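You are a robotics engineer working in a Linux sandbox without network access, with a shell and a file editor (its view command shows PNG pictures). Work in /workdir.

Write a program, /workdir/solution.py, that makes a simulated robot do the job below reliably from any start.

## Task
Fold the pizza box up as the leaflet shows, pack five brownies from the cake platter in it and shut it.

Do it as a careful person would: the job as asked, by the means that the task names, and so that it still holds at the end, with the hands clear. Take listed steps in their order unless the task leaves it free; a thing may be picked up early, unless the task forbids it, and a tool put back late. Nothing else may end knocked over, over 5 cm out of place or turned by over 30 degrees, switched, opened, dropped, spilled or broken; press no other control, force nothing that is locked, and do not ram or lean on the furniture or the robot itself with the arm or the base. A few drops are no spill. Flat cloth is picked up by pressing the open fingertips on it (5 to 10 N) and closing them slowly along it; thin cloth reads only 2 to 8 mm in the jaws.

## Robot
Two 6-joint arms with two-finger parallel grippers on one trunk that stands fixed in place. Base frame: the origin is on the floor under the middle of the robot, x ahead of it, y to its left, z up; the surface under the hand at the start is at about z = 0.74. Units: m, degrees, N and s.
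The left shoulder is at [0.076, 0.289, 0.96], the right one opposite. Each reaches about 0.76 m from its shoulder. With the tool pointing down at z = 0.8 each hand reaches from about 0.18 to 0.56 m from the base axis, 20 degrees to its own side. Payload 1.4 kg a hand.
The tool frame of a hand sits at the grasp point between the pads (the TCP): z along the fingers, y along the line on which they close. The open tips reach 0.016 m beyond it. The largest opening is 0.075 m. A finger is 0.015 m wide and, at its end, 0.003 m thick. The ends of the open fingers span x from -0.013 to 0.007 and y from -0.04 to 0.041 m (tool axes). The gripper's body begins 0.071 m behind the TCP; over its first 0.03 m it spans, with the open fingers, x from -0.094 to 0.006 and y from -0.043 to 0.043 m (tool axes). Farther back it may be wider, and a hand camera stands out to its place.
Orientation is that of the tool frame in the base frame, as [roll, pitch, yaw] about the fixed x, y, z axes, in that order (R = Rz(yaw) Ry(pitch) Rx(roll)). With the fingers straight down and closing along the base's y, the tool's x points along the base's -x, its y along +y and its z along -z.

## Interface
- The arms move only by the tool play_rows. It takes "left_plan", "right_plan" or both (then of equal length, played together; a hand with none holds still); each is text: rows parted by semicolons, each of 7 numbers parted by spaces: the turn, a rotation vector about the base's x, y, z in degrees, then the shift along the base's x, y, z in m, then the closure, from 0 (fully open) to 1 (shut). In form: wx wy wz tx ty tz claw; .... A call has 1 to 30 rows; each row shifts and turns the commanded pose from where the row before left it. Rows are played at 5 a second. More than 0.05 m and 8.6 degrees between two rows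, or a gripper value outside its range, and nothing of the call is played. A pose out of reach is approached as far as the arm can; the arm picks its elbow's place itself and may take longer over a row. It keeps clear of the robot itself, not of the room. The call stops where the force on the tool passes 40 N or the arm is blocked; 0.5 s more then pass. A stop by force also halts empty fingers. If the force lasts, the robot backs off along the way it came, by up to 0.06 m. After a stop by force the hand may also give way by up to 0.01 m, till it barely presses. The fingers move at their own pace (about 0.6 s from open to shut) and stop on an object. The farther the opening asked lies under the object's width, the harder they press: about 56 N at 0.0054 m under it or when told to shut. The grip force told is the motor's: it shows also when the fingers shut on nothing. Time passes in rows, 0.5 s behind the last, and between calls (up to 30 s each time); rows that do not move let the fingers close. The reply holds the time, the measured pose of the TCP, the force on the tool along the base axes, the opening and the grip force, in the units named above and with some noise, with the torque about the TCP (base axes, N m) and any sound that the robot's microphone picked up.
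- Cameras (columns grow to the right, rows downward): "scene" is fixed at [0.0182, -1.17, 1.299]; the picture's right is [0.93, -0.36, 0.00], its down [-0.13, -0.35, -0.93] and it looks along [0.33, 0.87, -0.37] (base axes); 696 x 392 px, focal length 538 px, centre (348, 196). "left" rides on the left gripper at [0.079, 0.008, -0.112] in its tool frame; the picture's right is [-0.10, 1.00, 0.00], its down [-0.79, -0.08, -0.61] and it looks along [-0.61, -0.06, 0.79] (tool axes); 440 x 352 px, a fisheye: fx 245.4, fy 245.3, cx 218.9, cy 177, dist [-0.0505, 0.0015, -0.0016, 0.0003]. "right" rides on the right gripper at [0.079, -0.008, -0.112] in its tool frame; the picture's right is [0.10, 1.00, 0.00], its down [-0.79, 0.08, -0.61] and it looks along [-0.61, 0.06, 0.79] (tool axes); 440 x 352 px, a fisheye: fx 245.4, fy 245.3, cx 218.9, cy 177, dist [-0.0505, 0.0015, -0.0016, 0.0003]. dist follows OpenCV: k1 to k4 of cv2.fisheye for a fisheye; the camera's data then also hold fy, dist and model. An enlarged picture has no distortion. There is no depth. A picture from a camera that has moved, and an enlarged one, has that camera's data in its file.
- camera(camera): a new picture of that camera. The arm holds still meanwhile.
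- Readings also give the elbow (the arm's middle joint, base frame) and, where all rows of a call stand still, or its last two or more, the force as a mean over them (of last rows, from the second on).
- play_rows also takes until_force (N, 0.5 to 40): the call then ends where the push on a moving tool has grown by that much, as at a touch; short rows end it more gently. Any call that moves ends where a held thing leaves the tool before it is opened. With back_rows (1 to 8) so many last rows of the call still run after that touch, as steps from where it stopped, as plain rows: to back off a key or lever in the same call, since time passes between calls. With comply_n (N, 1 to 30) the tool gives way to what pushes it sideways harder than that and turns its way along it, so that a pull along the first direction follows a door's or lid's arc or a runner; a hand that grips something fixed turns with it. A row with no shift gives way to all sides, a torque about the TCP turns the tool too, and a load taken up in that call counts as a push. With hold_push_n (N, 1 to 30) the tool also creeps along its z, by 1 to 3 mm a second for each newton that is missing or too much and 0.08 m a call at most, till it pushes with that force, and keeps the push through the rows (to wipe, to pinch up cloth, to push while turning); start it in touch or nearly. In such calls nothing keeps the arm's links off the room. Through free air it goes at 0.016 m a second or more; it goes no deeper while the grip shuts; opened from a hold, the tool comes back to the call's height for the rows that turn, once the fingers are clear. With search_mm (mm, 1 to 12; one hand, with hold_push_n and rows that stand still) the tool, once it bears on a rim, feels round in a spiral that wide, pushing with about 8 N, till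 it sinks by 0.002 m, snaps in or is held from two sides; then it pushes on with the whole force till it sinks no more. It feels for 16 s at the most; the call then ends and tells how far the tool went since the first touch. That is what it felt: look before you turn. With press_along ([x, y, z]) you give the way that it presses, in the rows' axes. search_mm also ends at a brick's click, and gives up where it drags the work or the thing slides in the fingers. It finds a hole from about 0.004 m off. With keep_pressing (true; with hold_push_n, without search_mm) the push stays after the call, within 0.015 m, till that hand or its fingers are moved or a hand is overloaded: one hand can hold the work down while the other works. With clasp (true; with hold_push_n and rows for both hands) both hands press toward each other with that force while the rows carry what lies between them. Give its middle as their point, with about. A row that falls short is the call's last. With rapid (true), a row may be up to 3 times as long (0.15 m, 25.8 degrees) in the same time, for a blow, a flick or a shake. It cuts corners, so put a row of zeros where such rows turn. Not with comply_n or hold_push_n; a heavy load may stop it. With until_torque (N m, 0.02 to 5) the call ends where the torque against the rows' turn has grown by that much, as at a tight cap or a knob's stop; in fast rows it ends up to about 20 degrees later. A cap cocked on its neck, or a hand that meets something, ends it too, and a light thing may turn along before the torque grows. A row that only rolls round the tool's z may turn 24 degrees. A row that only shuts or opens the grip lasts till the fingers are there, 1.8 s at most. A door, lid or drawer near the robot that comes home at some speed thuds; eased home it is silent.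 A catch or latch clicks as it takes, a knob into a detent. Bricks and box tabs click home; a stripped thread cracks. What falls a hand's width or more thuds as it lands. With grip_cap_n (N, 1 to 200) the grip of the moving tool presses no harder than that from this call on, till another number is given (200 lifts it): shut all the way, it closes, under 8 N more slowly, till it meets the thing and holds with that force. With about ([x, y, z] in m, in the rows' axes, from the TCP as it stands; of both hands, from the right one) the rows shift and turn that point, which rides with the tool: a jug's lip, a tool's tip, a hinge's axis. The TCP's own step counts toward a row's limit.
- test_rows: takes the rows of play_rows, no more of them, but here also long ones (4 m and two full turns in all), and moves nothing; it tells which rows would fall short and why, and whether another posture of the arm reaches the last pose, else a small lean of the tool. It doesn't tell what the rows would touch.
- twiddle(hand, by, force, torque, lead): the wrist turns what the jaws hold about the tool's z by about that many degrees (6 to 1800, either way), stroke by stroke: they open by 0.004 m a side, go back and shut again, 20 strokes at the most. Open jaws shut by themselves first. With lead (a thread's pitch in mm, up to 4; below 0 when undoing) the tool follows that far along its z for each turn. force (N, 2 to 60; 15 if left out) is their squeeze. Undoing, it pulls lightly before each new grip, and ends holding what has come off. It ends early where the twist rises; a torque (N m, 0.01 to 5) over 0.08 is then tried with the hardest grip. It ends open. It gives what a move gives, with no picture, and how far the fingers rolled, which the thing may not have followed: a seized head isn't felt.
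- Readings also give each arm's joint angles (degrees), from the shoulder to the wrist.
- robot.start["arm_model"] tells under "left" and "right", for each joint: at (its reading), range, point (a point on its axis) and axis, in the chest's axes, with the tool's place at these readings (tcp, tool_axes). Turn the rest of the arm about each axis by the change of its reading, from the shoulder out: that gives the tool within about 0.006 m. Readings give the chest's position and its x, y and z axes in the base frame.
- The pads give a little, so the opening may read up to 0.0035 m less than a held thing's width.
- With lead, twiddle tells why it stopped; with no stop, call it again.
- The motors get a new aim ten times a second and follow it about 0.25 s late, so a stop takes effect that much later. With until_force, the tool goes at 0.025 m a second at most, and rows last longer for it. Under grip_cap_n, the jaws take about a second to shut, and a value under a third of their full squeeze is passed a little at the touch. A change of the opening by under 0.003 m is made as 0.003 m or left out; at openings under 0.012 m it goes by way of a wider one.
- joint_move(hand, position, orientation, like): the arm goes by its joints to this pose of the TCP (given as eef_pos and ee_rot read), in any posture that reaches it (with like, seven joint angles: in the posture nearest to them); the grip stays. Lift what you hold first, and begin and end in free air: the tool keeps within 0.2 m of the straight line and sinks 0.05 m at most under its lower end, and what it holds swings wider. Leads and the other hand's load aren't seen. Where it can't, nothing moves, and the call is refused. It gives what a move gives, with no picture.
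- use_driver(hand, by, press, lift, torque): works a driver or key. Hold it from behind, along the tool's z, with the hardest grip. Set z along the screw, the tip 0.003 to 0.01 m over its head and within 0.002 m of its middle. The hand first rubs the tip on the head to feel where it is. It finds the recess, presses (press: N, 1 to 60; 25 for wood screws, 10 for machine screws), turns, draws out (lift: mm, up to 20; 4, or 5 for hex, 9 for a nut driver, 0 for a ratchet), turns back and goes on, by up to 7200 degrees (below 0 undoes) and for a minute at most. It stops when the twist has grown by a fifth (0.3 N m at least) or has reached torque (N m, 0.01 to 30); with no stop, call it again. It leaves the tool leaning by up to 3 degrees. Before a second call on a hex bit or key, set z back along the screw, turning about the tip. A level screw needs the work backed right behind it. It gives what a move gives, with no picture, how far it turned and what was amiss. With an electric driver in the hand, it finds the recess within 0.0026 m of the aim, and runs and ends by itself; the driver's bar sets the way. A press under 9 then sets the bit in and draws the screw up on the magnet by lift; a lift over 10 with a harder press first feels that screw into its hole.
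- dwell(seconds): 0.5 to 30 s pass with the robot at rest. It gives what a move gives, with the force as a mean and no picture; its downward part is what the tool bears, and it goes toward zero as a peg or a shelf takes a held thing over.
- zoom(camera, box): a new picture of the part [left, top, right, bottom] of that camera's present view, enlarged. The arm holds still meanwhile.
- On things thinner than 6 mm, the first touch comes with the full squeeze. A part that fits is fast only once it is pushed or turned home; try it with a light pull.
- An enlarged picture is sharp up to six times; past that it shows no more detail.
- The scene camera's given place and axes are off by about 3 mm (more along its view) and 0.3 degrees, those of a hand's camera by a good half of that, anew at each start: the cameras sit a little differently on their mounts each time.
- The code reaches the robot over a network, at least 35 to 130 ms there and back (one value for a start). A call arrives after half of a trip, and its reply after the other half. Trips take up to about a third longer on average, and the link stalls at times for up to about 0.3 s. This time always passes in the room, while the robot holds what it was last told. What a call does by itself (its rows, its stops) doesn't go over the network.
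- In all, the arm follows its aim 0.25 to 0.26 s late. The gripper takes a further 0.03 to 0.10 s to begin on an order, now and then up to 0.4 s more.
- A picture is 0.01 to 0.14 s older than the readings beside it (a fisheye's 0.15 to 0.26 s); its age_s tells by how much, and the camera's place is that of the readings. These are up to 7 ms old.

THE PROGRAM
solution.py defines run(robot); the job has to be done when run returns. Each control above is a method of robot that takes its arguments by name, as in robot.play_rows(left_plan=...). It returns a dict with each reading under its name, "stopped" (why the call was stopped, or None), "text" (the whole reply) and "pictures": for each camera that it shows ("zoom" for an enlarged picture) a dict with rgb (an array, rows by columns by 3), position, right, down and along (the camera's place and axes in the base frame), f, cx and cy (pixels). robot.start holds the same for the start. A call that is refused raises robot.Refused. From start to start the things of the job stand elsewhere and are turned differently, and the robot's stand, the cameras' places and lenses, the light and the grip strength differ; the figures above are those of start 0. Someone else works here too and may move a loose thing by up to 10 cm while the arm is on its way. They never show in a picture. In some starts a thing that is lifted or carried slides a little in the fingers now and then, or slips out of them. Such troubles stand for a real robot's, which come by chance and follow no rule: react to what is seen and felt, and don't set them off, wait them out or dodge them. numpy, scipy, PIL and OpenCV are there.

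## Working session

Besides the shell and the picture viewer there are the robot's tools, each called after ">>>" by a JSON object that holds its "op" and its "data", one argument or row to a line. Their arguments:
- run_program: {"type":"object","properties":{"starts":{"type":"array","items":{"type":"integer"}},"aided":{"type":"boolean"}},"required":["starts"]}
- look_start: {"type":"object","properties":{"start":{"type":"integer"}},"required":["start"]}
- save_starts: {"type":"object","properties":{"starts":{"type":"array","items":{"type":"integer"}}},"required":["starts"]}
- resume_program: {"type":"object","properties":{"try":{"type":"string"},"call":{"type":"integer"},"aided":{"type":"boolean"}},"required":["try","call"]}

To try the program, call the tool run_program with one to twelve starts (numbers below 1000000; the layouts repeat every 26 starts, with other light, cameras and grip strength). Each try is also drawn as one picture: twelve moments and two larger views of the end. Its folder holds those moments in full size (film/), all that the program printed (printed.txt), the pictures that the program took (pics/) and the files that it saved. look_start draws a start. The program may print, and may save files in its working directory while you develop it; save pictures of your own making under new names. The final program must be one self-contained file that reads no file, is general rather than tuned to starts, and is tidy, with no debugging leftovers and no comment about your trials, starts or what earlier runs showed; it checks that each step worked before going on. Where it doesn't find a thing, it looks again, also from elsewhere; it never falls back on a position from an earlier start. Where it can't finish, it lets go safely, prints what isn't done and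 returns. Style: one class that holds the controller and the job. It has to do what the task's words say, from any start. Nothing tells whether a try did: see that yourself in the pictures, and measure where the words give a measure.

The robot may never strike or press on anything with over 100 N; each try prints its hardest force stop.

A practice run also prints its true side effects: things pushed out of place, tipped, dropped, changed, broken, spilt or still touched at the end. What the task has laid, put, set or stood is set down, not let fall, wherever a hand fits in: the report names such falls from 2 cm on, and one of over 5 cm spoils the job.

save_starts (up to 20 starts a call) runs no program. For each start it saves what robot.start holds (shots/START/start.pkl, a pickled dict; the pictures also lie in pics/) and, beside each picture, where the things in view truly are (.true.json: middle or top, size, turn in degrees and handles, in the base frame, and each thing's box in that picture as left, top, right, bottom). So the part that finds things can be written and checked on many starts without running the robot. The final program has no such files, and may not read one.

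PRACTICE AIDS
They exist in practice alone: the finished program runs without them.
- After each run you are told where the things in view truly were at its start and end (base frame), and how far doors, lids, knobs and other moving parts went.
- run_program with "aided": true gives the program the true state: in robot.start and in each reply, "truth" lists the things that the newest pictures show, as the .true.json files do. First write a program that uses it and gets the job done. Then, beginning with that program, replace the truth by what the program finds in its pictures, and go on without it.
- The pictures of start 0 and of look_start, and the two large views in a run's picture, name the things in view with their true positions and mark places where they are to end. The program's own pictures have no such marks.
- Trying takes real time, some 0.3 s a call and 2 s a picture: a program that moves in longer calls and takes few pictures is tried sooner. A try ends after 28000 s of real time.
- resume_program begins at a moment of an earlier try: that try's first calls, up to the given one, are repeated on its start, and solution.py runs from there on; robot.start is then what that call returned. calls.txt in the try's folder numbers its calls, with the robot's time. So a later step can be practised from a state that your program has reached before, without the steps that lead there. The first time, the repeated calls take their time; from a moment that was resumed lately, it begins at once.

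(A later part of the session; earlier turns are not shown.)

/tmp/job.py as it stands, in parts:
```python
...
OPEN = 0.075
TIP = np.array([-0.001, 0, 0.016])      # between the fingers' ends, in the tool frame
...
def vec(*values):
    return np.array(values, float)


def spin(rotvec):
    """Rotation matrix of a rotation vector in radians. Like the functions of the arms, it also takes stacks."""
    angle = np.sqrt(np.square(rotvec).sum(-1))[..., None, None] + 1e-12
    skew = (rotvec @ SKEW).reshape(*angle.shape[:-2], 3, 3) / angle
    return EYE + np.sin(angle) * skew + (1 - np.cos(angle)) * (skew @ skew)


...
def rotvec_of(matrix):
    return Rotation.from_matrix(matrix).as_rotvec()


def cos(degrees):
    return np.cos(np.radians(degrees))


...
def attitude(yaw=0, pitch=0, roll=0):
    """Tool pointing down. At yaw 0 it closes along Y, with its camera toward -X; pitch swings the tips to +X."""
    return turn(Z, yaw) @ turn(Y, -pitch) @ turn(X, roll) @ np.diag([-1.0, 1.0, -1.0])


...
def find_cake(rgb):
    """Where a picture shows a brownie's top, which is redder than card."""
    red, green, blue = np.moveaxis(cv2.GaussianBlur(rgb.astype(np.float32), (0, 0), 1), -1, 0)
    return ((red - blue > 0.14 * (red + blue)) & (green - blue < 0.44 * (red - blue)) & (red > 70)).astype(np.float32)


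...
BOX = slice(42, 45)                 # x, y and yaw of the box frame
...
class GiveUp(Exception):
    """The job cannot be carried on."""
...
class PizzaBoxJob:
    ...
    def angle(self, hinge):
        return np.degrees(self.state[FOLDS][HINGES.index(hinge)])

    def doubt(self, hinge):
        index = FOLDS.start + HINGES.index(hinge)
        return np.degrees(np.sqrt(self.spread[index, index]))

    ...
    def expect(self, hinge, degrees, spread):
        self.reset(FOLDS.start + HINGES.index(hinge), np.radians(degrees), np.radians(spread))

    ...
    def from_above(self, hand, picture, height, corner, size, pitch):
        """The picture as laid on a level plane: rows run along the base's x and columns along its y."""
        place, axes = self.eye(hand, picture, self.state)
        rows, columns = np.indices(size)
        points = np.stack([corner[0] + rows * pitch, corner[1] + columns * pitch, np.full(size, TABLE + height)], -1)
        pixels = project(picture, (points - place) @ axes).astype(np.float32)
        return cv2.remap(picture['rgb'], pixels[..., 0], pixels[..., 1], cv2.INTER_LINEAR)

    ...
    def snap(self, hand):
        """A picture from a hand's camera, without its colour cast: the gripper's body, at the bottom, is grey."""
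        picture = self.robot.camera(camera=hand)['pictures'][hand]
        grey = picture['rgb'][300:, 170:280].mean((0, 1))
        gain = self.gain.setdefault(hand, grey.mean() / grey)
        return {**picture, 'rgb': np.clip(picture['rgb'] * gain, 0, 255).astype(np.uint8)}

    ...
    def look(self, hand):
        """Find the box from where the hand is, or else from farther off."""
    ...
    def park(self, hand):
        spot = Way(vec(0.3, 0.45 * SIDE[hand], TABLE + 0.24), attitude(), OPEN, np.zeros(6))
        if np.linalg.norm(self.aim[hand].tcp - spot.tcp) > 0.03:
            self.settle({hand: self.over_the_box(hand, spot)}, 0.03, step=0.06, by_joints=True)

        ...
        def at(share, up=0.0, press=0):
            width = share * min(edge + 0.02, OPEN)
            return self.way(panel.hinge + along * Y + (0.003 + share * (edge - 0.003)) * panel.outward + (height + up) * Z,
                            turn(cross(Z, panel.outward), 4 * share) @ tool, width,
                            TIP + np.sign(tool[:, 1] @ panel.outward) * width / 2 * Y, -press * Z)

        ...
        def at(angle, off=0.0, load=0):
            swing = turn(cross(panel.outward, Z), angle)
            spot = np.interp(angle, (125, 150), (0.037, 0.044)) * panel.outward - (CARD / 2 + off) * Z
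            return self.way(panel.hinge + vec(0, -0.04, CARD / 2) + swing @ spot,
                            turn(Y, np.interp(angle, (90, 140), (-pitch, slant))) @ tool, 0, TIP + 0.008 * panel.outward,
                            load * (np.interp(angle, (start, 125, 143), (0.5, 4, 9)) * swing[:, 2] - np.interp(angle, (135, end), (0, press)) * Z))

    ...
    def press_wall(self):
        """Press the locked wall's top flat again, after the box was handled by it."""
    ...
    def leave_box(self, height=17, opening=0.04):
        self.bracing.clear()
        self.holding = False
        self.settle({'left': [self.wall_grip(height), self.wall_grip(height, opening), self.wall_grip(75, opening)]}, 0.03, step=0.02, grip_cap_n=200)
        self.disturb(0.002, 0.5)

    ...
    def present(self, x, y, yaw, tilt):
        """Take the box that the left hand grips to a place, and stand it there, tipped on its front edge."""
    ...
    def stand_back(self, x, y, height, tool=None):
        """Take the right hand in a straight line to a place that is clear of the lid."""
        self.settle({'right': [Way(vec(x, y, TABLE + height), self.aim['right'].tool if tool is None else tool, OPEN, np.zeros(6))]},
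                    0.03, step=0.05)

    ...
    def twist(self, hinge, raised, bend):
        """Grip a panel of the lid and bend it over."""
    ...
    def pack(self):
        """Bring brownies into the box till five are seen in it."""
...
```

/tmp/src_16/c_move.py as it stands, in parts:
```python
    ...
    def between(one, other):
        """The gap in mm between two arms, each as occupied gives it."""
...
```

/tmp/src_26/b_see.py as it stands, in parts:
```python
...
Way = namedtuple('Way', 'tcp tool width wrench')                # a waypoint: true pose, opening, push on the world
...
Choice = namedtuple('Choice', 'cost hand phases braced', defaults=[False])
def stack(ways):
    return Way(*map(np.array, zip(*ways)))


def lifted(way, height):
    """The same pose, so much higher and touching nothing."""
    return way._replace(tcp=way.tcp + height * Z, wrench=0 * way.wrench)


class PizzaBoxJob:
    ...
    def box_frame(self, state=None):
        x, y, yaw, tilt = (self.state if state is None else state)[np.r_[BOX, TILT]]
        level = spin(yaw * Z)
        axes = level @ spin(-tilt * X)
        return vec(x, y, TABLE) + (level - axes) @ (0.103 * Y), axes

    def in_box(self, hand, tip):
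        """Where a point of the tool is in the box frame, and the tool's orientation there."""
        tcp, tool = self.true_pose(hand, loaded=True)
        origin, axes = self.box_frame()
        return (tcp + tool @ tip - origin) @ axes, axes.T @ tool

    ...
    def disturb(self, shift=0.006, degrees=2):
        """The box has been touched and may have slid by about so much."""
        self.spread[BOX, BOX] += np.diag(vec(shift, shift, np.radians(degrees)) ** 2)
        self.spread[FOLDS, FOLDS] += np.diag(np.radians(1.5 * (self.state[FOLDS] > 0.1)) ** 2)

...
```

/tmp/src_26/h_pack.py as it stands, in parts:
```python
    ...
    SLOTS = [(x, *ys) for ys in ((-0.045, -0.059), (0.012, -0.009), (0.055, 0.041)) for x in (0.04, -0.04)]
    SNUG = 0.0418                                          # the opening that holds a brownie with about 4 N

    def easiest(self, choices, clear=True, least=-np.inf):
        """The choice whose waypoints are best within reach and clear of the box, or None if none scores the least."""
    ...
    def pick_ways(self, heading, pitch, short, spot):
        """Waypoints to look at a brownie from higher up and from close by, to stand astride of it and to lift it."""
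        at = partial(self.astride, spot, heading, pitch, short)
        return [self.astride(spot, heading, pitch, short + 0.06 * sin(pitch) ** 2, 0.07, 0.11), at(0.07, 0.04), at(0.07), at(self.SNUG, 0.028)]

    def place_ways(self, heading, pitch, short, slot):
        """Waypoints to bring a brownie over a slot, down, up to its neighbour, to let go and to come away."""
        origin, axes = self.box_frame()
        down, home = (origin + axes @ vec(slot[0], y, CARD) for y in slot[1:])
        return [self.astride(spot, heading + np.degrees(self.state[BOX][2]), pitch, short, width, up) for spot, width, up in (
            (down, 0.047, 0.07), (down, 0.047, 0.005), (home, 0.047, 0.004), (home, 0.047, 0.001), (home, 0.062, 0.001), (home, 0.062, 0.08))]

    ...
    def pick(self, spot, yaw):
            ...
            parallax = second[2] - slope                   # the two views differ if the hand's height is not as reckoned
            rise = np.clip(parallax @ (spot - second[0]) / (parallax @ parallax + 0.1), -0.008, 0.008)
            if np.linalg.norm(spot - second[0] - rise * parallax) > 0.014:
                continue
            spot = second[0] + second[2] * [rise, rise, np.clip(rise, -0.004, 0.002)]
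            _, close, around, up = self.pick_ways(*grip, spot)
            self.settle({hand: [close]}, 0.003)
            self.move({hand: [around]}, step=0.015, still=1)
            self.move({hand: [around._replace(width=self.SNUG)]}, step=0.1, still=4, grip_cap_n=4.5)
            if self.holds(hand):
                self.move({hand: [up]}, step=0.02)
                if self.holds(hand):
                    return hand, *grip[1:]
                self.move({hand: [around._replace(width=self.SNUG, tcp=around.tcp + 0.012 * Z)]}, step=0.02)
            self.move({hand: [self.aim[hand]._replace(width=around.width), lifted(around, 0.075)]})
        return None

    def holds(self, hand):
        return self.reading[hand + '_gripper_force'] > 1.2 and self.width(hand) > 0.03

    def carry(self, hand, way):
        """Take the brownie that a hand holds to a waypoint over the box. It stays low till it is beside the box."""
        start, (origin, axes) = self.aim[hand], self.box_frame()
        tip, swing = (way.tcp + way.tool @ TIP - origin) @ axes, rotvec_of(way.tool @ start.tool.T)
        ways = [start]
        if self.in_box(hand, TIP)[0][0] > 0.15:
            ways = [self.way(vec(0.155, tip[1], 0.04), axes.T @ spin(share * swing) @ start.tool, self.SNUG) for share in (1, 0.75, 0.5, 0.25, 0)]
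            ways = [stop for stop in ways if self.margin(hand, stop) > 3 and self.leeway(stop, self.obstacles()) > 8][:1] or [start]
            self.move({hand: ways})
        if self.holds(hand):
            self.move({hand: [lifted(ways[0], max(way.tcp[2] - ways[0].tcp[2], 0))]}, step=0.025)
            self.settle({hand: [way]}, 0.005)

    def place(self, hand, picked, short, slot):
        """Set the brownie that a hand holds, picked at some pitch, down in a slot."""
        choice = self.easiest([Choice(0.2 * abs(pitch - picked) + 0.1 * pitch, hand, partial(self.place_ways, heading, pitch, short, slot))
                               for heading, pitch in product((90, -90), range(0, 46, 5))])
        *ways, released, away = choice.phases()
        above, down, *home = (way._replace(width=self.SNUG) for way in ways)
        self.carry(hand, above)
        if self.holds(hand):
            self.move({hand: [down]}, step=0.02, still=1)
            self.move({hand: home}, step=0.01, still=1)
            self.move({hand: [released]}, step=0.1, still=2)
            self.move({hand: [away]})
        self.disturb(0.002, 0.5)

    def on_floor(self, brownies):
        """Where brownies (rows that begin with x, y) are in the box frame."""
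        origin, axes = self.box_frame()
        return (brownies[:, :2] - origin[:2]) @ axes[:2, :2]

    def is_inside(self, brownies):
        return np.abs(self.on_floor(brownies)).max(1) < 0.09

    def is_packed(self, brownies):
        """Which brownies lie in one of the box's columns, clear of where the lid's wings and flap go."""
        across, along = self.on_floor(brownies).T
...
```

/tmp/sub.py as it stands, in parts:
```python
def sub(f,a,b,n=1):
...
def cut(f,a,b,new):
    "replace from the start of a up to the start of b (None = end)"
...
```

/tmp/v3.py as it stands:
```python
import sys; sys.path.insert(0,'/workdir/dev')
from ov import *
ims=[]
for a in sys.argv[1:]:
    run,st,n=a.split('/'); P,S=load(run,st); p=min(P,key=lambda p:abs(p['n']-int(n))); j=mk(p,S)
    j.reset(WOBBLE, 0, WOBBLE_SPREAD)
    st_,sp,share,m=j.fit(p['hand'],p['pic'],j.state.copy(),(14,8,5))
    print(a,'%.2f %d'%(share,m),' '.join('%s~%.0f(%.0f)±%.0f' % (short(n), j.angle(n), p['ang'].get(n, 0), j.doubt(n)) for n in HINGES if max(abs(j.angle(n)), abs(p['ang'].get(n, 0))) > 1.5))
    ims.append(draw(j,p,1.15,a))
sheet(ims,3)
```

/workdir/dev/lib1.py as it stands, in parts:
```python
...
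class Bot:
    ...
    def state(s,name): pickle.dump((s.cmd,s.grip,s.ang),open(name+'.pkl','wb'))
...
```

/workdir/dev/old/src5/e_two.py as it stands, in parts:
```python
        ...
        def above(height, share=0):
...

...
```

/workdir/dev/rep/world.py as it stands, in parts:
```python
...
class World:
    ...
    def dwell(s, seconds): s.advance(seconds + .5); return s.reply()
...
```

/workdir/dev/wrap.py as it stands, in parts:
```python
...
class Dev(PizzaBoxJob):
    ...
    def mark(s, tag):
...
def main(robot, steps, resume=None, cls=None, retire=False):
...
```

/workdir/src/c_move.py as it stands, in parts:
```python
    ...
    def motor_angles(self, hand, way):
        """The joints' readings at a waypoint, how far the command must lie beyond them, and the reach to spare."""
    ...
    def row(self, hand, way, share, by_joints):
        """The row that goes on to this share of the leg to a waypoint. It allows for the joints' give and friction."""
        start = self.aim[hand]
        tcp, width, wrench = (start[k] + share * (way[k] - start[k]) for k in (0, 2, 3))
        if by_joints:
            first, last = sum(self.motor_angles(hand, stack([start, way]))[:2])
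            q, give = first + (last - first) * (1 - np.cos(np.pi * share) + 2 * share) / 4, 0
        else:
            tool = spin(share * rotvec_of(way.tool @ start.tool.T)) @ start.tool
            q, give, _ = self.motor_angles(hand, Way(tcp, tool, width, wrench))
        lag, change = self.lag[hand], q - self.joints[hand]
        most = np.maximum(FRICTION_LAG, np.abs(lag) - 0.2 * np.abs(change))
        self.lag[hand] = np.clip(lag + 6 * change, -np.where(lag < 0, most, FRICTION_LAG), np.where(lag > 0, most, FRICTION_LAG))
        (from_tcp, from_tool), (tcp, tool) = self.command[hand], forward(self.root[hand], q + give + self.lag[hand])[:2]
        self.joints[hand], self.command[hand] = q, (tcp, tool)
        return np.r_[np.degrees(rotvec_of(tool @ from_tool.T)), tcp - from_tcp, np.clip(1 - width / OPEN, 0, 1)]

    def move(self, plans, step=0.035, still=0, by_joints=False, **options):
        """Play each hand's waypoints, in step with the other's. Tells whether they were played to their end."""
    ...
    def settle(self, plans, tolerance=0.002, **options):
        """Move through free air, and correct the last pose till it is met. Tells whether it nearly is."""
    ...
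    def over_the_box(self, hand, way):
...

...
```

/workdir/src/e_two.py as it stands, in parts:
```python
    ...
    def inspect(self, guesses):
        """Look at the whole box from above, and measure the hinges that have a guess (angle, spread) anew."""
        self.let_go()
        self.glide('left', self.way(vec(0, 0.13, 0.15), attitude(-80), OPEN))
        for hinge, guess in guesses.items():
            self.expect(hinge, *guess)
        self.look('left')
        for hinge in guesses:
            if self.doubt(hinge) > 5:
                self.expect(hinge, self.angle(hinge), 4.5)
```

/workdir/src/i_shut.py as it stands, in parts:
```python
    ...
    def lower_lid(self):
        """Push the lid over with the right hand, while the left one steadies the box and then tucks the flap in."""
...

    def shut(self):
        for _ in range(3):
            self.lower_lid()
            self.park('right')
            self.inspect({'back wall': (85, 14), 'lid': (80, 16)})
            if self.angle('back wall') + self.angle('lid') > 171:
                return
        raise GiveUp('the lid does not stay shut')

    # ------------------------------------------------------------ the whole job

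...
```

```bash
cd /workdir; cp -r src /tmp/src_27; cat > /tmp/p1.py <<'EOF'
exec(open('/tmp/sub.py').read())
sub('b_see.py', '''def lifted(way, height):''', '''def between(start, end, share):
    """The waypoint at this share of the straight way from one to another."""
    tcp, width, wrench = (start[k] + share * (end[k] - start[k]) for k in (0, 2, 3))
    return Way(tcp, spin(share * rotvec_of(end.tool @ start.tool.T)) @ start.tool, width, wrench)


def lifted(way, height):''')
sub('c_move.py', '''        start = self.aim[hand]
        tcp, width, wrench = (start[k] + share * (way[k] - start[k]) for k in (0, 2, 3))
        if by_joints:
            first, last = sum(self.motor_angles(hand, stack([start, way]))[:2])
            q, give = first + (last - first) * (1 - np.cos(np.pi * share) + 2 * share) / 4, 0
        else:
            tool = spin(share * rotvec_of(way.tool @ start.tool.T)) @ start.tool
            q, give, _ = self.motor_angles(hand, Way(tcp, tool, width, wrench))
''', '''        partway = between(self.aim[hand], way, share)
        if by_joints:
            first, last = sum(self.motor_angles(hand, stack([self.aim[hand], way]))[:2])
            q, give = first + (last - first) * (1 - np.cos(np.pi * share) + 2 * share) / 4, 0
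        else:
            q, give, _ = self.motor_angles(hand, partway)
''')
sub('c_move.py', "np.clip(1 - width / OPEN, 0, 1)]", "np.clip(1 - partway.width / OPEN, 0, 1)]")
sub('h_pack.py', '''    SNUG = 0.0418                                          # the opening that holds a brownie with about 4 N
''', '''    SNUG, GENTLE = 0.043, 2                                # the opening and the force that hold a brownie without a dent
''')
sub('h_pack.py', "at(self.SNUG, 0.028)]", "at(self.SNUG, 0.032)]")
sub('h_pack.py', "(down, 0.047, 0.07), (down", "(down, 0.047, 0.085), (down")
sub('h_pack.py', '''            self.move({hand: [around._replace(width=self.SNUG)]}, step=0.1, still=4, grip_cap_n=4.5)
            if self.holds(hand):
                self.move({hand: [up]}, step=0.02)
                if self.holds(hand):
                    return hand, *grip[1:]
                self.move({hand: [around._replace(width=self.SNUG, tcp=around.tcp + 0.012 * Z)]}, step=0.02)
            self.move({hand: [self.aim[hand]._replace(width=around.width), lifted(around, 0.075)]})
        return None
''', '''            self.move({hand: [around._replace(width=self.SNUG)]}, step=0.1, still=3, grip_cap_n=self.GENTLE)
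            if self.holds(hand):
                self.settle({hand: [self.gripping(hand, up)]}, 0.008, step=0.02)
                if self.holds(hand):
                    return hand, *grip[1:]
            self.move({hand: [self.aim[hand]._replace(width=around.width), lifted(around, 0.075)]}, grip_cap_n=200)
        return None
''')
cut('h_pack.py', "    def holds(self, hand):", "    def on_floor(self", '''    def holds(self, hand):
        """Whether a brownie is in the jaws. While they feel none, they close a little further."""
        while self.reading[hand + '_gripper_force'] < 1.2:
            if self.aim[hand].width < 0.038:
                return False
            self.move({hand: [self.aim[hand]._replace(width=self.aim[hand].width - 0.0033)]}, still=2)
        return True

    def gripping(self, hand, way):
        return way._replace(width=self.aim[hand].width)

    def carry_ways(self, start, above, share, height):
        """Waypoints to carry a brownie at some height to beside the box, with this share of the hand's turn, and then
        over the wall to a waypoint."""
        origin, axes = self.box_frame()
        along = (above.tcp + above.tool @ TIP - origin) @ axes[:, 1]
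        beside = self.way(vec(0.16, along, height), axes.T @ between(start, above, share).tool, start.width)
        begin, over = (lifted(way, max((to.tcp + to.tool @ TIP - way.tcp - way.tool @ TIP)[2], 0))
                       for way, to in ((start, beside), (beside, above)))
        return [between(*ends, part) for ends in ((begin, beside), (over, above)) for part in np.linspace(0, 1, 5)]

    def carry(self, hand, above):
        """Take the brownie that a hand holds to a waypoint over the box. It stays low till it is beside the box."""
        start = self.aim[hand]
        if self.in_box(hand, TIP)[0][0] > 0.15:
            ways = self.easiest([Choice(100 * height - share, hand, partial(self.carry_ways, start, above, share, height))
                                 for share, height in product(np.linspace(0, 1, 5), (0.045, 0.065, 0.09, 0.12, 0.16))]).phases()
            self.move({hand: [ways[0], ways[4]]})
            over = ways[5]
        else:
            over = self.over_the_box(hand, above)[0]
        if self.holds(hand):
            self.settle({hand: [self.gripping(hand, over)]}, 0.01, step=0.025)
            self.settle({hand: [self.gripping(hand, above)]}, 0.005)

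    def place(self, hand, picked, short, slot):
        """Set the brownie that a hand holds, picked at some pitch, down in a slot."""
        choice = self.easiest([Choice(0.2 * abs(pitch - picked) + 0.1 * pitch, hand, partial(self.place_ways, heading, pitch, short, slot))
                               for heading, pitch in product((90, -90), range(0, 46, 5))])
        above, down, *home, released, away = choice.phases()
        self.carry(hand, self.gripping(hand, above))
        if self.holds(hand):
            self.move({hand: [self.gripping(hand, down)]}, step=0.02, still=1)
            self.move({hand: [self.gripping(hand, way) for way in home]}, step=0.01, still=1)
            self.move({hand: [released]}, step=0.1, still=2)
            self.move({hand: [away]})
        self.move({hand: [self.aim[hand]._replace(width=OPEN)]}, grip_cap_n=200)
        self.disturb(0.002, 0.5)

''')
EOF
python3 /tmp/p1.py; sed -n '/def obstacles/,/^$/p;/def rim/,/^$/p' src/*.py; W=200 dev/lg.sh 087 29 1 999 'inspect|MARK|lower_lid' | tail -42
```

```text
    def rim(self):
        """Points on the edges of all panels, in the box frame."""
        turns, shifts = fold_blank(self.state[FOLDS])
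        return apply(turns[RIM_PANEL], RIM_POINT) + shifts[RIM_PANEL]

    def obstacles(self):
        return self.rim()[self.rim()[:, 2] > 0.008][::2]

MARK stage1 #17 
MARK stage2 #88 fBE=-7 nS=78 fS=78 fFE=-7
MARK stage3 #106 nFE=-41 nBE=-41 fBE=-32 nS=94 fS=91 fFE=-30
MARK stage4 #139 nFE=79 nBE=97 fBE=99 nS=92 fS=84 fFE=83
MARK roll #174 nFE=90 IW=123 WT=56 nBE=97 fBE=98 FW=91 nS=91 fS=85 fFE=90
MARK stage5 #189 nFE=90 IW=92 WT=87 nBE=97 fBE=98 FW=90 nS=91 fS=91 fFE=90
MARK stage6 #256 nFE=90 IW=90 WT=89 nBE=95 fBE=98 FW=89 nS=90 fS=91 FL=99 fW=94 nW=92 fFE=90
MARK stage7 #359 BW=25 nFE=90 IW=90 WT=89 nBE=95 fBE=98 FW=89 nS=90 fS=91 FL=99 L=-12 fW=94 nW=92 fFE=90
#366 lower_lid |r 23,-417,176 w0.7 F0,0,-1 
#367 lower_lid |r 24,-315,38 w0.7 F1,-1,0 
#368 lower_lid L=12 |r 24,-83,189 w0.7 F-0,1,-1 
#371 lower_lid |l 0,107,26 F1,2,-2 
#372 lower_lid L=59 |r 22,-12,110 w0.7 F-1,-1,1 
#373 lower_lid L=92 |r 21,-8,57 w0.5 F0,-0,9 
#375 lower_lid B312,123,0.0 |r 24,61,55 w0.6 F0,0,11 OOR robot 0.008
#376 lower_lid |r 24,61,54 w0.5 F1,-0,12 OOR robot 0.018
#377 lower_lid FL=96 L=62 |r 28,62,176 w0.7 F-1,-2,0 
#381 inspect |l 2,131,151 F0,1,-0 
#382 inspect SEE l ok 0.88 99 est 303,125,-0.8 FW~91(90)±1 WT~67(87)±6 IW~99(92)±5 BW~89(91)±14 L~53(62)±4 FL~95(96)±9 fS~90(91)±1 fFE~86(90)±2 fBE~96(98)±4 fW~93(94)±4 nS~91(90)±1 nFE~85(90)±1 nBE~90
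#389 lower_lid FL=123 |r -47,55,381 w30.4 F-0,-1,-0 OOR other 0.004
#390 lower_lid L=64 |r -60,-7,186 F-0,-0,0 
#392 lower_lid |r -59,-81,194 F-1,-0,1 
#395 lower_lid |l -0,106,26 F1,0,-1 
#396 lower_lid B306,152,-22.0 FW=90 L=64 |r -82,2,173 F-5,-13,18 
#397 lower_lid B299,161,-28.0 FW=90 L=62 |r -94,13,168 w4.2 F0,0,0 ol passed its limit at 40 N (the readings are from after the stop); the commanded pose is now the measured one
#398 lower_lid B299,161,-29.0 |r -88,17,164 w0.2 g2 F-5,-9,17 
#399 lower_lid |r -87,18,163 w0.1 F-5,-2,11 
#400 lower_lid B298,163,-29.0 L=59 nS=90 |r -93,20,161 F-1,-2,1 w 11 (right hand): the arm was blocked (hand on something outside); the commanded pose is now the measured one
#401 lower_lid nBE=116 |r -87,16,153 w0.5 g3 F-5,-1,10 
#402 lower_lid nBE=120 |r -85,11,147 w0.2 g1 F-5,-1,9 
#403 lower_lid B303,162,-27.0 nBE=132 |r -74,-3,128 w0.2 g2 F-3,-12,26 
#404 lower_lid L=58 BW=70 |r -67,-15,120 w0.1 g1 F-1,1,3 
#406 lower_lid B325,250,-28.0 nW=95 BW=71 nBE=143 fW=105 fBE=127 |r -52,70,108 F-2,-8,25 OOR robot 0.008
#407 lower_lid B325,250,-29.0 nW=92 fW=94 nBE=97 |r -59,65,167 F-0,-0,0 
#420 inspect |l -4,128,144 F-1,-0,-1 
#421 inspect SEE l ok 0.84 179 est 315,253,-28.3 FW~92(89)±1 WT~71(89)±4 IW~102(90)±5 BW~90(35)±2 L~88(40)±2 FL~90(109)±3 fS~93(91)±1 fFE~87(90)±1 fBE~98(99)±5 fW~90(94)±3 nS~91(89)±1 nFE~85(90)±1 nBE
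MARK stage8 #421 BW=35 nFE=90 IW=90 WT=89 nBE=97 fBE=99 FW=89 nS=89 fS=91 FL=109 L=40 fW=94 nW=92 fFE=90
MARK stop #421 BW=35 nFE=90 IW=90 WT=89 nBE=97 fBE=99 FW=89 nS=89 fS=91 FL=109 L=40 fW=94 nW=92 fFE=90
MARK end #423 BW=35 nFE=90 IW=90 WT=89 nBE=97 fBE=99 FW=89 nS=89 fS=91 FL=109 L=40 fW=94 nW=92 fFE=90
```

```bash
cd /workdir; cat dev/v3.py | head -40; cat /tmp/n4.py; python3 dev/v3.py 087/29/382+ 087/29/421+ 089/29/286+ 089/29/268+
```

```text
# v3.py run/start/n ... : prior overlay (or posterior with a trailing +)
import sys; sys.path.insert(0,'/workdir/dev')
from vev import *
ims=[]
for a in sys.argv[1:]:
    run,st,n=a.rstrip('+').split('/'); P,S=balanced(run,st); p=min(P,key=lambda p:abs(p['n']-int(n))); j=mk(p,S)
    if a[-1]=='+': j.observe(p['hand'],p['pic'])
    print(a,(j.state[BOX]*[1e3,1e3,57.3]-p['box']*[1e3,1e3,1]).round(),' '.join('%s~%.0f(%.0f)±%.0f' % (short(n), j.angle(n), p['ang'].get(n, 0), j.doubt(n)) for n in HINGES if abs(j.angle(n)-p['ang'].get(n, 0)) > 4))
    ims.append(draw(j,p,1.15,a))
sheet(ims,3)
import sys; sys.path.insert(0,'/workdir/dev')
from ov import *
def at(run,st,n):
    S=pickle.load(open('/workdir/runs/%s_start%s/snaps.pkl'%(run,st),'rb')); D=[pickle.loads(v) for v in S.values()]
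    d=min(D,key=lambda d:abs(d['n']-n)); j=Dev.__new__(Dev); j.__dict__.update(d); j.aim={h:Way(*w) for h,w in d['aim'].items()}; j.bracing=set(j.bracing); j.out=sys.stdout; return j
087/29/382+ [-9.  3.  0.] WT~67(87)±6 IW~99(92)±5 L~53(62)±4 nFE~85(90)±1 nBE~90(95)±6
087/29/421+ [-10.   3.  -0.] WT~71(89)±4 IW~102(90)±5 BW~90(35)±2 L~88(40)±2 FL~90(109)±3 fW~90(94)±3 nFE~85(90)±1 nBE~75(97)±4
089/29/286+ [-11.  -0.  -1.] WT~86(78)±4 IW~91(101)±6 BW~105(24)±4 L~106(1)±3 nFE~97(90)±8
089/29/268+ [   7. -312.    0.] WT~85(78)±5 IW~91(101)±5 BW~82(30)±3 L~67(2)±3 FL~63(70)±5 nBE~100(95)±7
```

View /tmp/a.png

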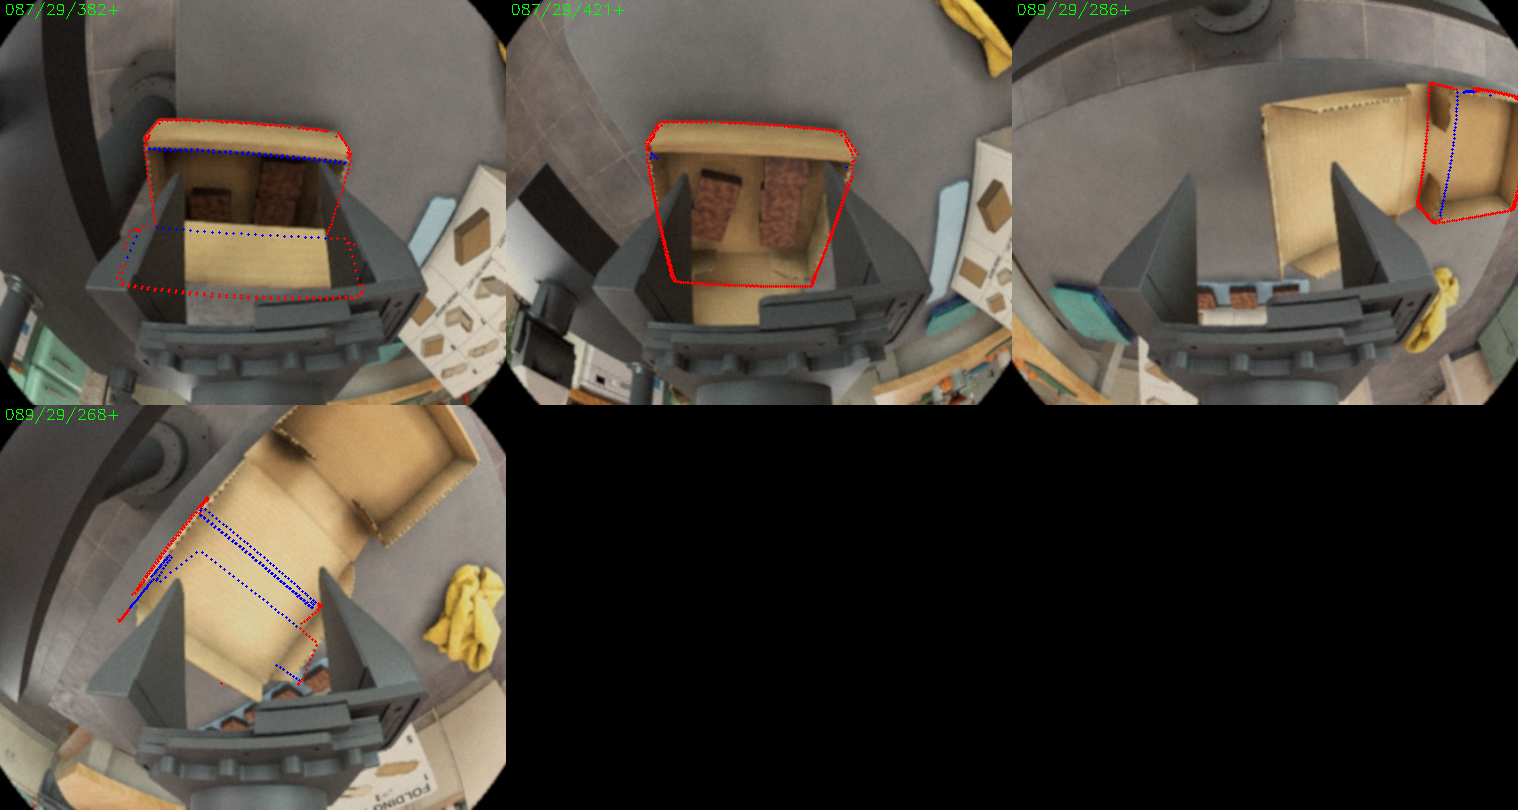

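```bash
cd /workdir; sed -n '/^def find_cake/,/^def find_edges/p' src/a_head.py | head -50; cat /tmp/e.py; cat dev/mk.sh; sed -n '/def let_go/,/^$/p' src/*.py
```

```text
def find_cake(rgb):
    """Where a picture shows a brownie's top, which is redder than card."""
    red, green, blue = np.moveaxis(cv2.GaussianBlur(rgb.astype(np.float32), (0, 0), 1), -1, 0)
    return ((red - blue > 0.14 * (red + blue)) & (green - blue < 0.44 * (red - blue)) & (red > 70)).astype(np.float32)


def find_squares(mask, side):
    """Squares of this side in a mask: row, column, turn in degrees, and how well each stands out (1 at the best)."""
    half = side
    inside = np.abs(np.indices((2 * half + 1,) * 2) - half).max(0) / (side / 2)
    template = (np.clip((1 - inside) * side / 2 + 0.5, 0, 1) * 2 - (inside < 1.3)).astype(np.float32) / side ** 2
    yaws = np.arange(-42, 46, 3)
    scores = np.array([cv2.filter2D(mask, -1, cv2.warpAffine(template, cv2.getRotationMatrix2D((half, half), float(yaw), 1),
                                                             template.shape)) for yaw in yaws])
    best, found = scores.max(0), []
    while best.max() > 0.45:
        row, column = np.unravel_index(best.argmax(), best.shape)
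        peak = np.maximum(best - best.max() + 0.04, 0) * (np.abs(np.indices(best.shape).T - (row, column)).max(-1).T < side / 3)
        found.append((*center_of_mass(peak), yaws[scores[:, row, column].argmax()], best.max()))
        cv2.circle(best, (int(column), int(row)), int(0.85 * side), 0, -1)
    return np.reshape(found, (-1, 4))


BLACK, DARK = 22, 60
CARD_COLOUR = vec(220, 181, 127)
BROWNIE = vec(0.048, 0.048, 0.02)
PLATTER = 0.007                     # how high the brownies lie on it
WORK_DEPTH = 0.35                   # of the free strip of table in front of the platter

# The estimator's state. Per arm: joint offsets, sag per N m, shift of its root, shift and turn of its camera.
ARM = {'left': slice(0, 21), 'right': slice(21, 42)}
ARM_SPREAD = np.r_[np.radians([2, 2, 2, 4, 3, 3]), 0, 0.002, 0.002, 0.008, 0.008, 0.004, [0.006] * 3, [0.002] * 3, [0.004] * 3]
BOX = slice(42, 45)                 # x, y and yaw of the box frame
FOLDS = slice(45, 59)               # the hinges' angles
WOBBLE = slice(59, 65)              # what the arm's model misses in a single picture
TILT = 65                           # how far the box is tipped on its front edge
WOBBLE_SPREAD = np.r_[[0.001] * 3, [0.004] * 3]
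class Exp(Dev):
    def FINGERTIP(s, h): return -s.width(h) / 2 * Y * (h == 'left' and s.stage == 4)
    def roll(s):
        s.rolls = getattr(s, 'rolls', 0) + 1
        if s.rolls > 3: raise GiveUp('three rolls failed')
        r = super().roll(); s.mark('roll'); return r
def run(robot): main(robot, lambda j: j.go(), retire=True, cls=Exp)
#!/bin/bash
cd /workdir; cat src/[a-y]_*.py dev/wrap.py $1 > solution.py; cp solution.py /tmp/job.py; python3 -m py_compile solution.py && rm -rf __pycache__
    def let_go(self):
        """Lift the hand that holds the box down, if one does."""
        for hand in self.bracing:
            way = self.aim[hand]._replace(tcp=self.true_pose(hand, loaded=True)[0])
            self.settle({hand: [self.aim[hand]._replace(wrench=0.4 * way.wrench), lifted(way, 0.006), lifted(way, 0.1)]}, 0.03)
            self.disturb(0.002, 0.5)
        self.bracing.clear()
```

```bash
cd /workdir; cat > /tmp/p2.py <<'EOF'
exec(open('/tmp/sub.py').read())
sub('e_two.py', '''        self.look('left')
        for hinge in guesses:
            if self.doubt(hinge) > 5:
                self.expect(hinge, self.angle(hinge), 4.5)
''', '''        picture = self.look('left')
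        for hinge in guesses:
            if self.doubt(hinge) > 5:
                self.expect(hinge, self.angle(hinge), 4.5)
        return picture
''')
cut('i_shut.py', "    def shut(self):", "    # ------------------------------------------------------------ the whole job", '''    def is_shut(self):
        """Whether the lid is seen to lie level, with no cake showing."""
        picture = self.inspect({'back wall': (88, 4), 'lid': (76, 13)})
        if self.angle('back wall') + self.angle('lid') < 171:
            return False
        if find_cake(self.from_above('left', picture, 0.023, self.state[BOX][:2] - 0.07, (70, 70), 0.002)).mean() < 0.03:
            return True
        self.inspect({'back wall': (35, 12), 'lid': (35, 12)})
        return False

    def shut(self):
        for _ in range(3):
            self.lower_lid()
            self.park('right')
            if self.is_shut():
                return
        raise GiveUp('the lid does not stay shut')

''')
EOF
python3 /tmp/p2.py; cat > /tmp/x3.py <<'EOF'
def shut_exp(j):
    x = np.clip(0.355, j.table_edge + 0.04, j.platter_edge - 0.14)
    j.present(x, 0.14, 8, 6)
    j.twist('flap', 20, 123)
    j.stand_back(0.36, -0.33, 0.26, attitude(-25, roll=70))
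    j.present(max(0.302, j.platter_edge - 0.274), 0.12, 0, 0)
    j.leave_box()
    j.expect('back wall', 24, 7); j.expect('lid', -3, 7)
    j.press_wall()
    j.mark('stage6')
    j.pack()
    j.mark('stage7')
    j.shut()
    j.robot.dwell(seconds=20); j.snap('left'); j.mark('after')
def run(robot): main(robot, shut_exp, '087', retire=True)
EOF
dev/mk.sh /tmp/e.py; timeout 300 python3 /tmp/l6.py 2>&1 | tail -5; dev/mk.sh /tmp/x3.py; cat dev/wrap.py
```

```text
GIVEUP the lid does not stay shut
GIVEUP the lid does not stay shut


# ---------------------------------------------------------------- DEV
import os, sys, pickle, glob, traceback
np.set_printoptions(precision=1, suppress=True, linewidth=220)
START = int(re.findall(r'start(\d+)', os.getcwd())[-1]) if 'start' in os.getcwd() else -1
START_DRY = '/dry' in os.getcwd()
def short(n): return {'front wall':'FW','wall top':'WT','inner wall':'IW','back wall':'BW','lid':'L','flap':'FL'}.get(n) or n[0]+''.join(w[0] for w in n.split()[1:]).upper()
def own(n): return n[10:].replace('left', 'far').replace('right', 'near').replace('lid wing', 'wing').replace('lid flap', 'flap')
def pad(j):
    n = TILT + 1 - len(j.state); j.state = np.pad(j.state, (0, n)); j.spread = np.pad(j.spread, (0, n))
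class Spy:
    def __init__(s, robot):
        s.r, s.start, s.n, s.Refused = robot, robot.start, 0, robot.Refused
        s.ang, s.seen, s.box, s.br, s.t, s.tilt = {}, {}, None, [], 0, 0; s.trace = [(0, 'start', {}, {a: b for a, b in robot.start.items() if a not in ('pictures', 'truth')})]; s.take(robot.start)
    def take(s, r):
        s.t = r.get('time_s', s.t); T = r.get('truth') or []
        s.seen = {own(t['name']): t['now'] for t in T if 'now' in t}; s.ang.update(s.seen)
        for t in T:
            if t['name'] == 'pizza box': s.box = vec(*t['centre'][:2], (t['yaw'] + 360) % 360 - 180); s.tilt = t['tilt']
        b = [t for t in T if t['name'] == 'brownie']
        if b: s.br = b
    def __getattr__(s, name):
        def f(**k):
            r = getattr(s.r, name)(**k); s.n += 1; s.take(r); s.last = r; s.trace.append((s.n, name, k, {a: b for a, b in r.items() if a not in ('pictures', 'truth')})); return r
        return f
class Dev(PizzaBoxJob):
    SAVE = None
    def __init__(s, robot, resume=None):
        s.out = open('log.txt', 'w', buffering=1); s.snaps = {}; s.pics = []; s.told = {}
        super().__init__(Spy(robot))
        if resume:
            S = pickle.load(open(glob.glob('/workdir/runs/%s_start%d' % (resume, START))[0] + '/snaps.pkl', 'rb'))
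            t = min(S, key=lambda t: abs(t - robot.start['time_s'])); d = pickle.loads(S[t]); s.robot.n = d.pop('n'); s.robot.ang = {**d.pop('ang'), **s.robot.ang}
            d['aim'] = {h: Way(*w) for h, w in d['aim'].items()}; d['bracing'] = set(d['bracing']); s.__dict__.update(d); pad(s); s.gain.update({h: g.mean() / g for h, g in s.__dict__.pop('grey', {}).items()}); s.snaps[t] = S[t]; s.say('resumed at call', s.robot.n, 't', t, robot.start['time_s'])
    def say(s, *a): print(*a, file=s.out)
    def keep(s):
        d = {k: v for k, v in s.__dict__.items() if k not in ('robot', 'out', 'snaps', 'pics', 'told', 'hold', 'out_dir')}
        d['aim'] = {h: tuple(w) for h, w in s.aim.items()}
        d['reading'] = {k: v for k, v in s.reading.items() if k != 'pictures'}
        s.snaps[s.robot.t] = pickle.dumps({**d, 'n': s.robot.n, 'ang': dict(s.robot.ang)})
    def where(s):
        fr = [f for f in traceback.extract_stack() if f.name not in ('move', 'where', 'observe', 'head', 'settle', 'glide', 'look', 'plan', '<module>', 'run', 'main')]
        return '%s:%d' % (fr[-1].name[:9], fr[-1].lineno) if fr else ''
    def head(s):
        R = s.robot; ch = {n: v for n, v in R.seen.items() if abs(v - s.told.get(n, 0)) >= 1}; s.told.update(ch)
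        b = '' if R.box is None else ' B%.0f,%.0f,%.1f%s' % (R.box[0] * 1e3, R.box[1] * 1e3, R.box[2], ' tilt%s' % R.tilt if R.tilt else '')
        if b == s.told.get('b'): b = ''
        else: s.told['b'] = b
        return '#%d t%.0f %s%s %s' % (R.n, R.t, s.where(), b, ' '.join('%s=%.0f' % (short(n), v) for n, v in ch.items()))
    def move(s, plans, *a, **k):
        ok = super().move(plans, *a, **k); o = ''
        if START_DRY:
            for h, w in plans.items():
                m = s.margin(h, stack(w))
                if m.min() < 2: o += ' MARG%s%.0f@%d/%d' % (h[0], m.min(), m.argmin(), len(m))
            g = s.between(s.occupied('left', s.aim['left'], True), s.occupied('right', s.aim['right'], True))
            if g < 5: o += ' GAP%.0f' % g
        for h in plans:
            p, T = s.in_box(h, TIP + (s.FINGERTIP(h) if hasattr(s, 'FINGERTIP') else 0)); F = np.array(s.reading[h + '_contact_force']) @ s.box_frame()[1]
            o += ' |%s %.0f,%.0f,%.0f w%.1f g%.0f F%.0f,%.0f,%.0f' % (h[0], *p * 1e3, s.width(h) * 1e3, s.reading[h + '_gripper_force'], *F)
        x = [l for l in s.reading['text'].split('\n') if 'out of reach' in l or 'ound' in l[:8] or 'hear' in l or 'lick' in l]
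        s.say(s.head() + o, (s.reading['stopped'] or '')[-110:], *[l[-150:] for l in x]); s.keep()
        return ok
    def rebase(s, *a, **k):
        super().rebase(*a, **k)
        if len(s.aim) == 2: s.keep()
    def observe(s, hand, picture):
        s.pics.append(dict(n=s.robot.n, hand=hand, pic=picture, state=s.state.copy(), spread=s.spread.copy(), reading={k: v for k, v in s.reading.items() if k not in ('pictures', 'truth')}, aim=dict(s.aim), sighted=set(s.sighted), ang=dict(s.robot.ang), box=s.robot.box))
        ok = super().observe(hand, picture); R = s.robot; e = s.state[BOX]
        A = ' '.join('%s~%.0f(%.0f)±%.0f' % (short(n), s.angle(n), R.ang.get(n, 0), s.doubt(n)) for n in HINGES if max(abs(s.angle(n)), abs(R.ang.get(n, 0))) > 1.5)
        s.say(s.head(), 'SEE', hand[0], 'ok' if ok else 'FAIL', '%.2f %d %s' % (s.match[0], s.match[1], 'anew' * s.match[2]), 'est %.0f,%.0f,%.1f' % (e[0] * 1e3, e[1] * 1e3, np.degrees(e[2])), A); s.keep()
        return ok
    def plan(s, choices, places=None, *a):
        import time; t = time.process_time(); sc, c, p = r = super().plan(choices, places, *a); A = getattr(c.phases, 'args', ())[:4]
        eul = lambda T: Rotation.from_matrix(T @ np.diag([-1., 1, -1])).as_euler('zxy', degrees=True).round()
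        if len(choices) > 1 or places is not None or s.where().startswith('arrange'): s.say('PLAN', s.where(), 's%.0f %s %s' % (sc, (p * [1e3, 1e3, 57.3]).round() if places is not None else '-', c.hand[0]), *[eul(x) if np.ndim(x) == 2 else x for x in A], 'cpu%.1f' % (time.process_time() - t))
        if sc < 0 and places is None and s.where().startswith('arrange'):
            for c2 in choices[:3]: s.say('   WHY', s.why(c2.hand, stack([w for ph in c2.phases() for w in ph])))
        return r
    def why(s, hand, way):
        q, give, spare = s.motor_angles(hand, way); tcp, tool, *_, balls = forward(s.root[hand], q + give); hull = tcp[..., None, :] + HULL @ undo(tool)
        P = dict(ledge=1e3 * (outside(hull, *LEDGE) - LEDGE_GAP - 0.012 * (np.abs(hull[..., 1]) > 0.22)).min(-1), col=1e3 * (outside(hull - s.root[hand], *COLUMN).min(-1) - LEDGE_GAP), spare=1e3 * spare, table=s.over_table(way), all=s.margin(hand, way))
        for k, v in enumerate(np.degrees(np.minimum(q + give - JOINT_RANGE[:, 0], JOINT_RANGE[:, 1] - q - give)).T): P['j%d' % (k + 1)] = v
        return ' '.join('%s%.0f@%d' % (k + '=', v.min(), v.argmin()) for k, v in P.items() if v.min() < 8)
    def settle(s, plans, tolerance=0.002, **k):
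        ok = super().settle(plans, tolerance, **k)
        if not ok: s.say('MISS', *['%s %.0f' % (h[0], 1e3 * np.linalg.norm(s.aim[h].tcp - w[-1].tcp)) for h, w in plans.items()])
        return ok
    def go(s, last=99):
        s.stage = getattr(s, 'stage', 0)
        for name, step in s.steps()[s.stage:last]:
            step(); s.stage += 1; s.mark('stage%d' % s.stage)
            if s.stage == 1: s.say('EDGES table %.3f platter %.3f loose' % (s.table_edge, s.platter_edge), np.array(s.loose) * [1e3, 1e3, 1, 10])
            pickle.dump(s.snaps, open('snaps.pkl', 'wb'))
    def mark(s, tag):
        R = s.robot; m = 'MARK %s #%d t%.0f ' % (tag, R.n, R.t) + ' '.join('%s=%.0f' % (short(n), v) for n, v in R.ang.items() if abs(v) > 1.5); s.say(m); START >= 0 and print(m if tag in ('stop', 'end') else ' '.join(m.split()[1:4]), end='; '); s.keep()
def main(robot, steps, resume=None, cls=None, retire=False):
    j = (cls or Dev)(robot, resume)
    try: steps(j)
    except GiveUp as e: print('GIVEUP', e); j.say('GIVEUP', e)
    except Exception: print(traceback.format_exc()[-700:]); j.say(traceback.format_exc())
    if retire:
        try: j.mark('stop'); j.retire()
        except Exception: print(traceback.format_exc()[-700:]); j.say(traceback.format_exc())
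    j.mark('end'); pickle.dump(j.robot.trace, open('trace.pkl', 'wb')); pickle.dump(j.snaps, open('snaps.pkl', 'wb')); pickle.dump([{**p, 'aim': {h: tuple(w) for h, w in p['aim'].items()}} for p in j.pics], open('pics.pkl', 'wb'))
```

```bash
cd /workdir; ls /tmp/rep/l*.txt; sed -n '/stage6/,$p' /tmp/rep/l1.txt | cut -c1-150 | grep -v "SEE" | sed -n '1,30p'; grep -n "lower_lid\|inspect\|is_shut" /tmp/rep/l1.txt | cut -c1-190 | head -30
```

```text
/tmp/rep/l0.txt
/tmp/rep/l1.txt
/tmp/rep/l2.txt
/tmp/rep/l3.txt
/tmp/rep/l4.txt
/tmp/rep/l5.txt
/tmp/rep/l6.txt
/tmp/rep/l7.txt
MARK stage6 #60 t141 FW=90 WT=89 IW=90 BW=33 L=2 FL=70 fS=91 fFE=90 fBE=88 fW=94 nS=91 nFE=90 nBE=88 nW=95
#61 t144 overhead:663  |l 69,-21,222 w75.0 g0 F1,1,1 
#63 t146 overhead:663  |l 32,-21,230 w75.0 g0 F-0,-1,-1 
#65 t148 park:839  |l 1,332,223 w75.0 g0 F-0,-0,-0 
#66 t150 overhead:663  |r 70,-218,228 w74.7 g0 F-1,1,-2 
#68 t152 overhead:663 BW=31 |r 32,-219,224 w74.7 g0 F1,1,2 
#70 t154 pick:1652  |r 262,-264,121 w68.7 g0 F0,1,-2 
#72 t156 pick:1659  |r 263,-270,45 w68.7 g0 F-1,-0,2 
#73 t157 pick:1659  |r 266,-269,52 w68.7 g0 F-2,-0,-0 
#75 t158 pick:1669  |r 266,-266,53 w68.7 g0 F1,-1,0 
#76 t160 pick:1670  |r 265,-267,15 w68.7 g0 F-1,0,1 
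#77 t162 pick:1671  |r 267,-267,15 w44.6 g2 F1,0,0 
#78 t163 pick:1673  |r 268,-268,47 w46.6 g2 F3,-2,0 
#79 t165 carry:1706  |r 156,-41,46 w46.6 g2 F-1,2,1 
#80 t167 carry:1711  |r 156,-41,94 w46.6 g2 F-0,2,3 
#81 t169 carry:1712  |r 37,-45,86 w46.6 g2 F-1,0,-1 
#82 t170 carry:1712  |r 40,-45,94 w46.6 g2 F0,-2,-2 
#83 t172 place:1721  |r 38,-45,14 w46.6 g2 F-2,-0,0 
#84 t174 place:1722  |r 39,-59,11 w46.6 g2 F-1,0,1 
#85 t175 place:1723  |r 41,-59,8 w62.0 g0 F2,-1,-2 
#86 t176 place:1724  |r 41,-57,90 w62.0 g0 F1,-1,1 
#87 t177 place:1725  |r 40,-58,89 w75.0 g0 F-1,-1,1 
#88 t179 look_in:1746  |r 0,-33,189 w75.0 g0 F3,-2,0 
#90 t181 pick:1652  |r 250,-189,204 w72.0 g0 F2,1,-0  right hand out of reach, approached as far as the arm can: row 6 (row 6: too far; short by 0.009
#91 t182 pick:1652  |r 259,-194,119 w69.0 g0 F1,2,2 
#93 t184 pick:1659  |r 260,-193,45 w69.0 g0 F-1,-3,-1 
#94 t185 pick:1659  |r 261,-191,47 w69.0 g0 F-2,1,-1 
#96 t186 pick:1669  |r 262,-193,57 w69.0 g0 F3,-3,1 
#97 t188 pick:1670  |r 263,-190,19 w69.0 g0 F-1,-0,-2 
#98 t190 pick:1671  |r 264,-191,19 w46.1 g2 F-0,-1,-2 
164:#177 t306 lower_lid:1823  |r -0,-390,268 w0.0 g42 F-0,-1,-1 
165:#178 t309 lower_lid:1824 B347,119,-0.8  |r 3,-298,98 w0.0 g42 F-0,-1,-1 
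166:#179 t314 lower_lid:1827 B347,119,-0.7 BW=86 L=16 FL=70 fBE=90 nBE=90 |r 0,-81,194 w0.0 g42 F1,0,1 
168:#181 t320 lower_lid:1829 WT=88 |l 2,112,29 w0.0 g42 F1,0,1 
169:#182 t320 lower_lid:1830  |l 0,106,28 w0.0 g42 F0,-1,-3 
170:#183 t324 lower_lid:1831 B348,119,-0.6 BW=91 L=65 |r 1,-0,101 w0.0 g42 F-2,1,1 
171:#184 t325 lower_lid:1832  |l 1,124,62 w0.0 g42 F0,2,-0 
172:#185 t327 lower_lid:1833 FL=80 |l 5,94,59 w0.0 g42 F2,4,-1 
173:#186 t330 lower_lid:1834 L=66 FL=78 |r 1,0,97 w0.0 g42 F-3,-2,7 
174:#187 t332 lower_lid:1835 BW=89 L=81 FL=65 |l 2,199,150 w0.0 g42 F-0,-1,1 
175:#189 t339 lower_lid:1836 BW=91 L=86 FL=50 |r 1,3,61 w0.0 g42 F-2,3,8 
176:#190 t344 lower_lid:1837 B347,119,-0.6 BW=85 L=64 FL=66 |r -1,1,178 w0.0 g42 F1,1,2 
178:#192 t349 inspect:1263  |l -0,127,151 w75.0 g0 F-0,1,2 
179:#193 t349 inspect:1266  SEE l ok 0.84 120  est 348,123,-0.3 FW~93(90)±1 WT~89(88)±5 IW~89(90)±5 BW~88(85)±3 L~55(63)±3 FL~68(69)±12 fS~90(91)±1 fFE~84(90)±4 fBE~86(89)±5 fW~95(94)±4 nS~9
181:#195 t354 lower_lid:1823 L=62 |r -2,-42,176 w0.0 g42 F0,2,1 
182:#196 t356 lower_lid:1824  |r -1,-22,141 w0.0 g42 F1,1,-0 
183:#197 t360 lower_lid:1829  |l 2,112,29 w0.0 g42 F2,-2,0 
184:#198 t360 lower_lid:1830  |l 1,105,28 w0.0 g42 F0,-1,-0 
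185:#199 t363 lower_lid:1831 BW=86 L=73 |r -3,-8,93 w0.0 g42 F-3,1,1 
186:#200 t364 lower_lid:1832  |l 0,124,61 w0.0 g42 F-1,1,-2 
187:#201 t366 lower_lid:1833 FL=81 |l 4,93,61 w0.0 g42 F1,1,-2 
188:#202 t368 lower_lid:1834 BW=88 FL=75 |r -2,-6,90 w0.0 g42 F-3,-4,9 
189:#203 t371 lower_lid:1835 L=85 FL=61 |l 2,199,149 w0.0 g42 F0,-1,-3 
190:#205 t378 lower_lid:1836 BW=91 FL=49 |r -2,-0,59 w0.0 g42 F-0,0,7 
191:#206 t382 lower_lid:1837 BW=85 L=64 FL=66 |r -2,-0,177 w0.0 g42 F1,-2,-0 
193:#208 t388 inspect:1263 L=63 |l -0,126,151 w75.0 g0 F-1,-0,-1 
194:#209 t388 inspect:1266  SEE l ok 0.83 121  est 348,124,-0.2 FW~93(90)±1 WT~89(88)±5 IW~89(90)±5 BW~88(85)±3 L~55(63)±3 FL~75(69)±16 fS~89(91)±1 fFE~84(90)±4 fBE~86(89)±5 fW~95(94)±4 nS~9
196:#211 t393 lower_lid:1823  |r -3,-42,176 w0.0 g42 F-2,2,-1 
197:#212 t394 lower_lid:1824  |r -1,-22,140 w0.0 g42 F1,2,-1 
198:#213 t398 lower_lid:1829 L=62 |l 2,112,29 w0.0 g42 F1,-1,-3 
```

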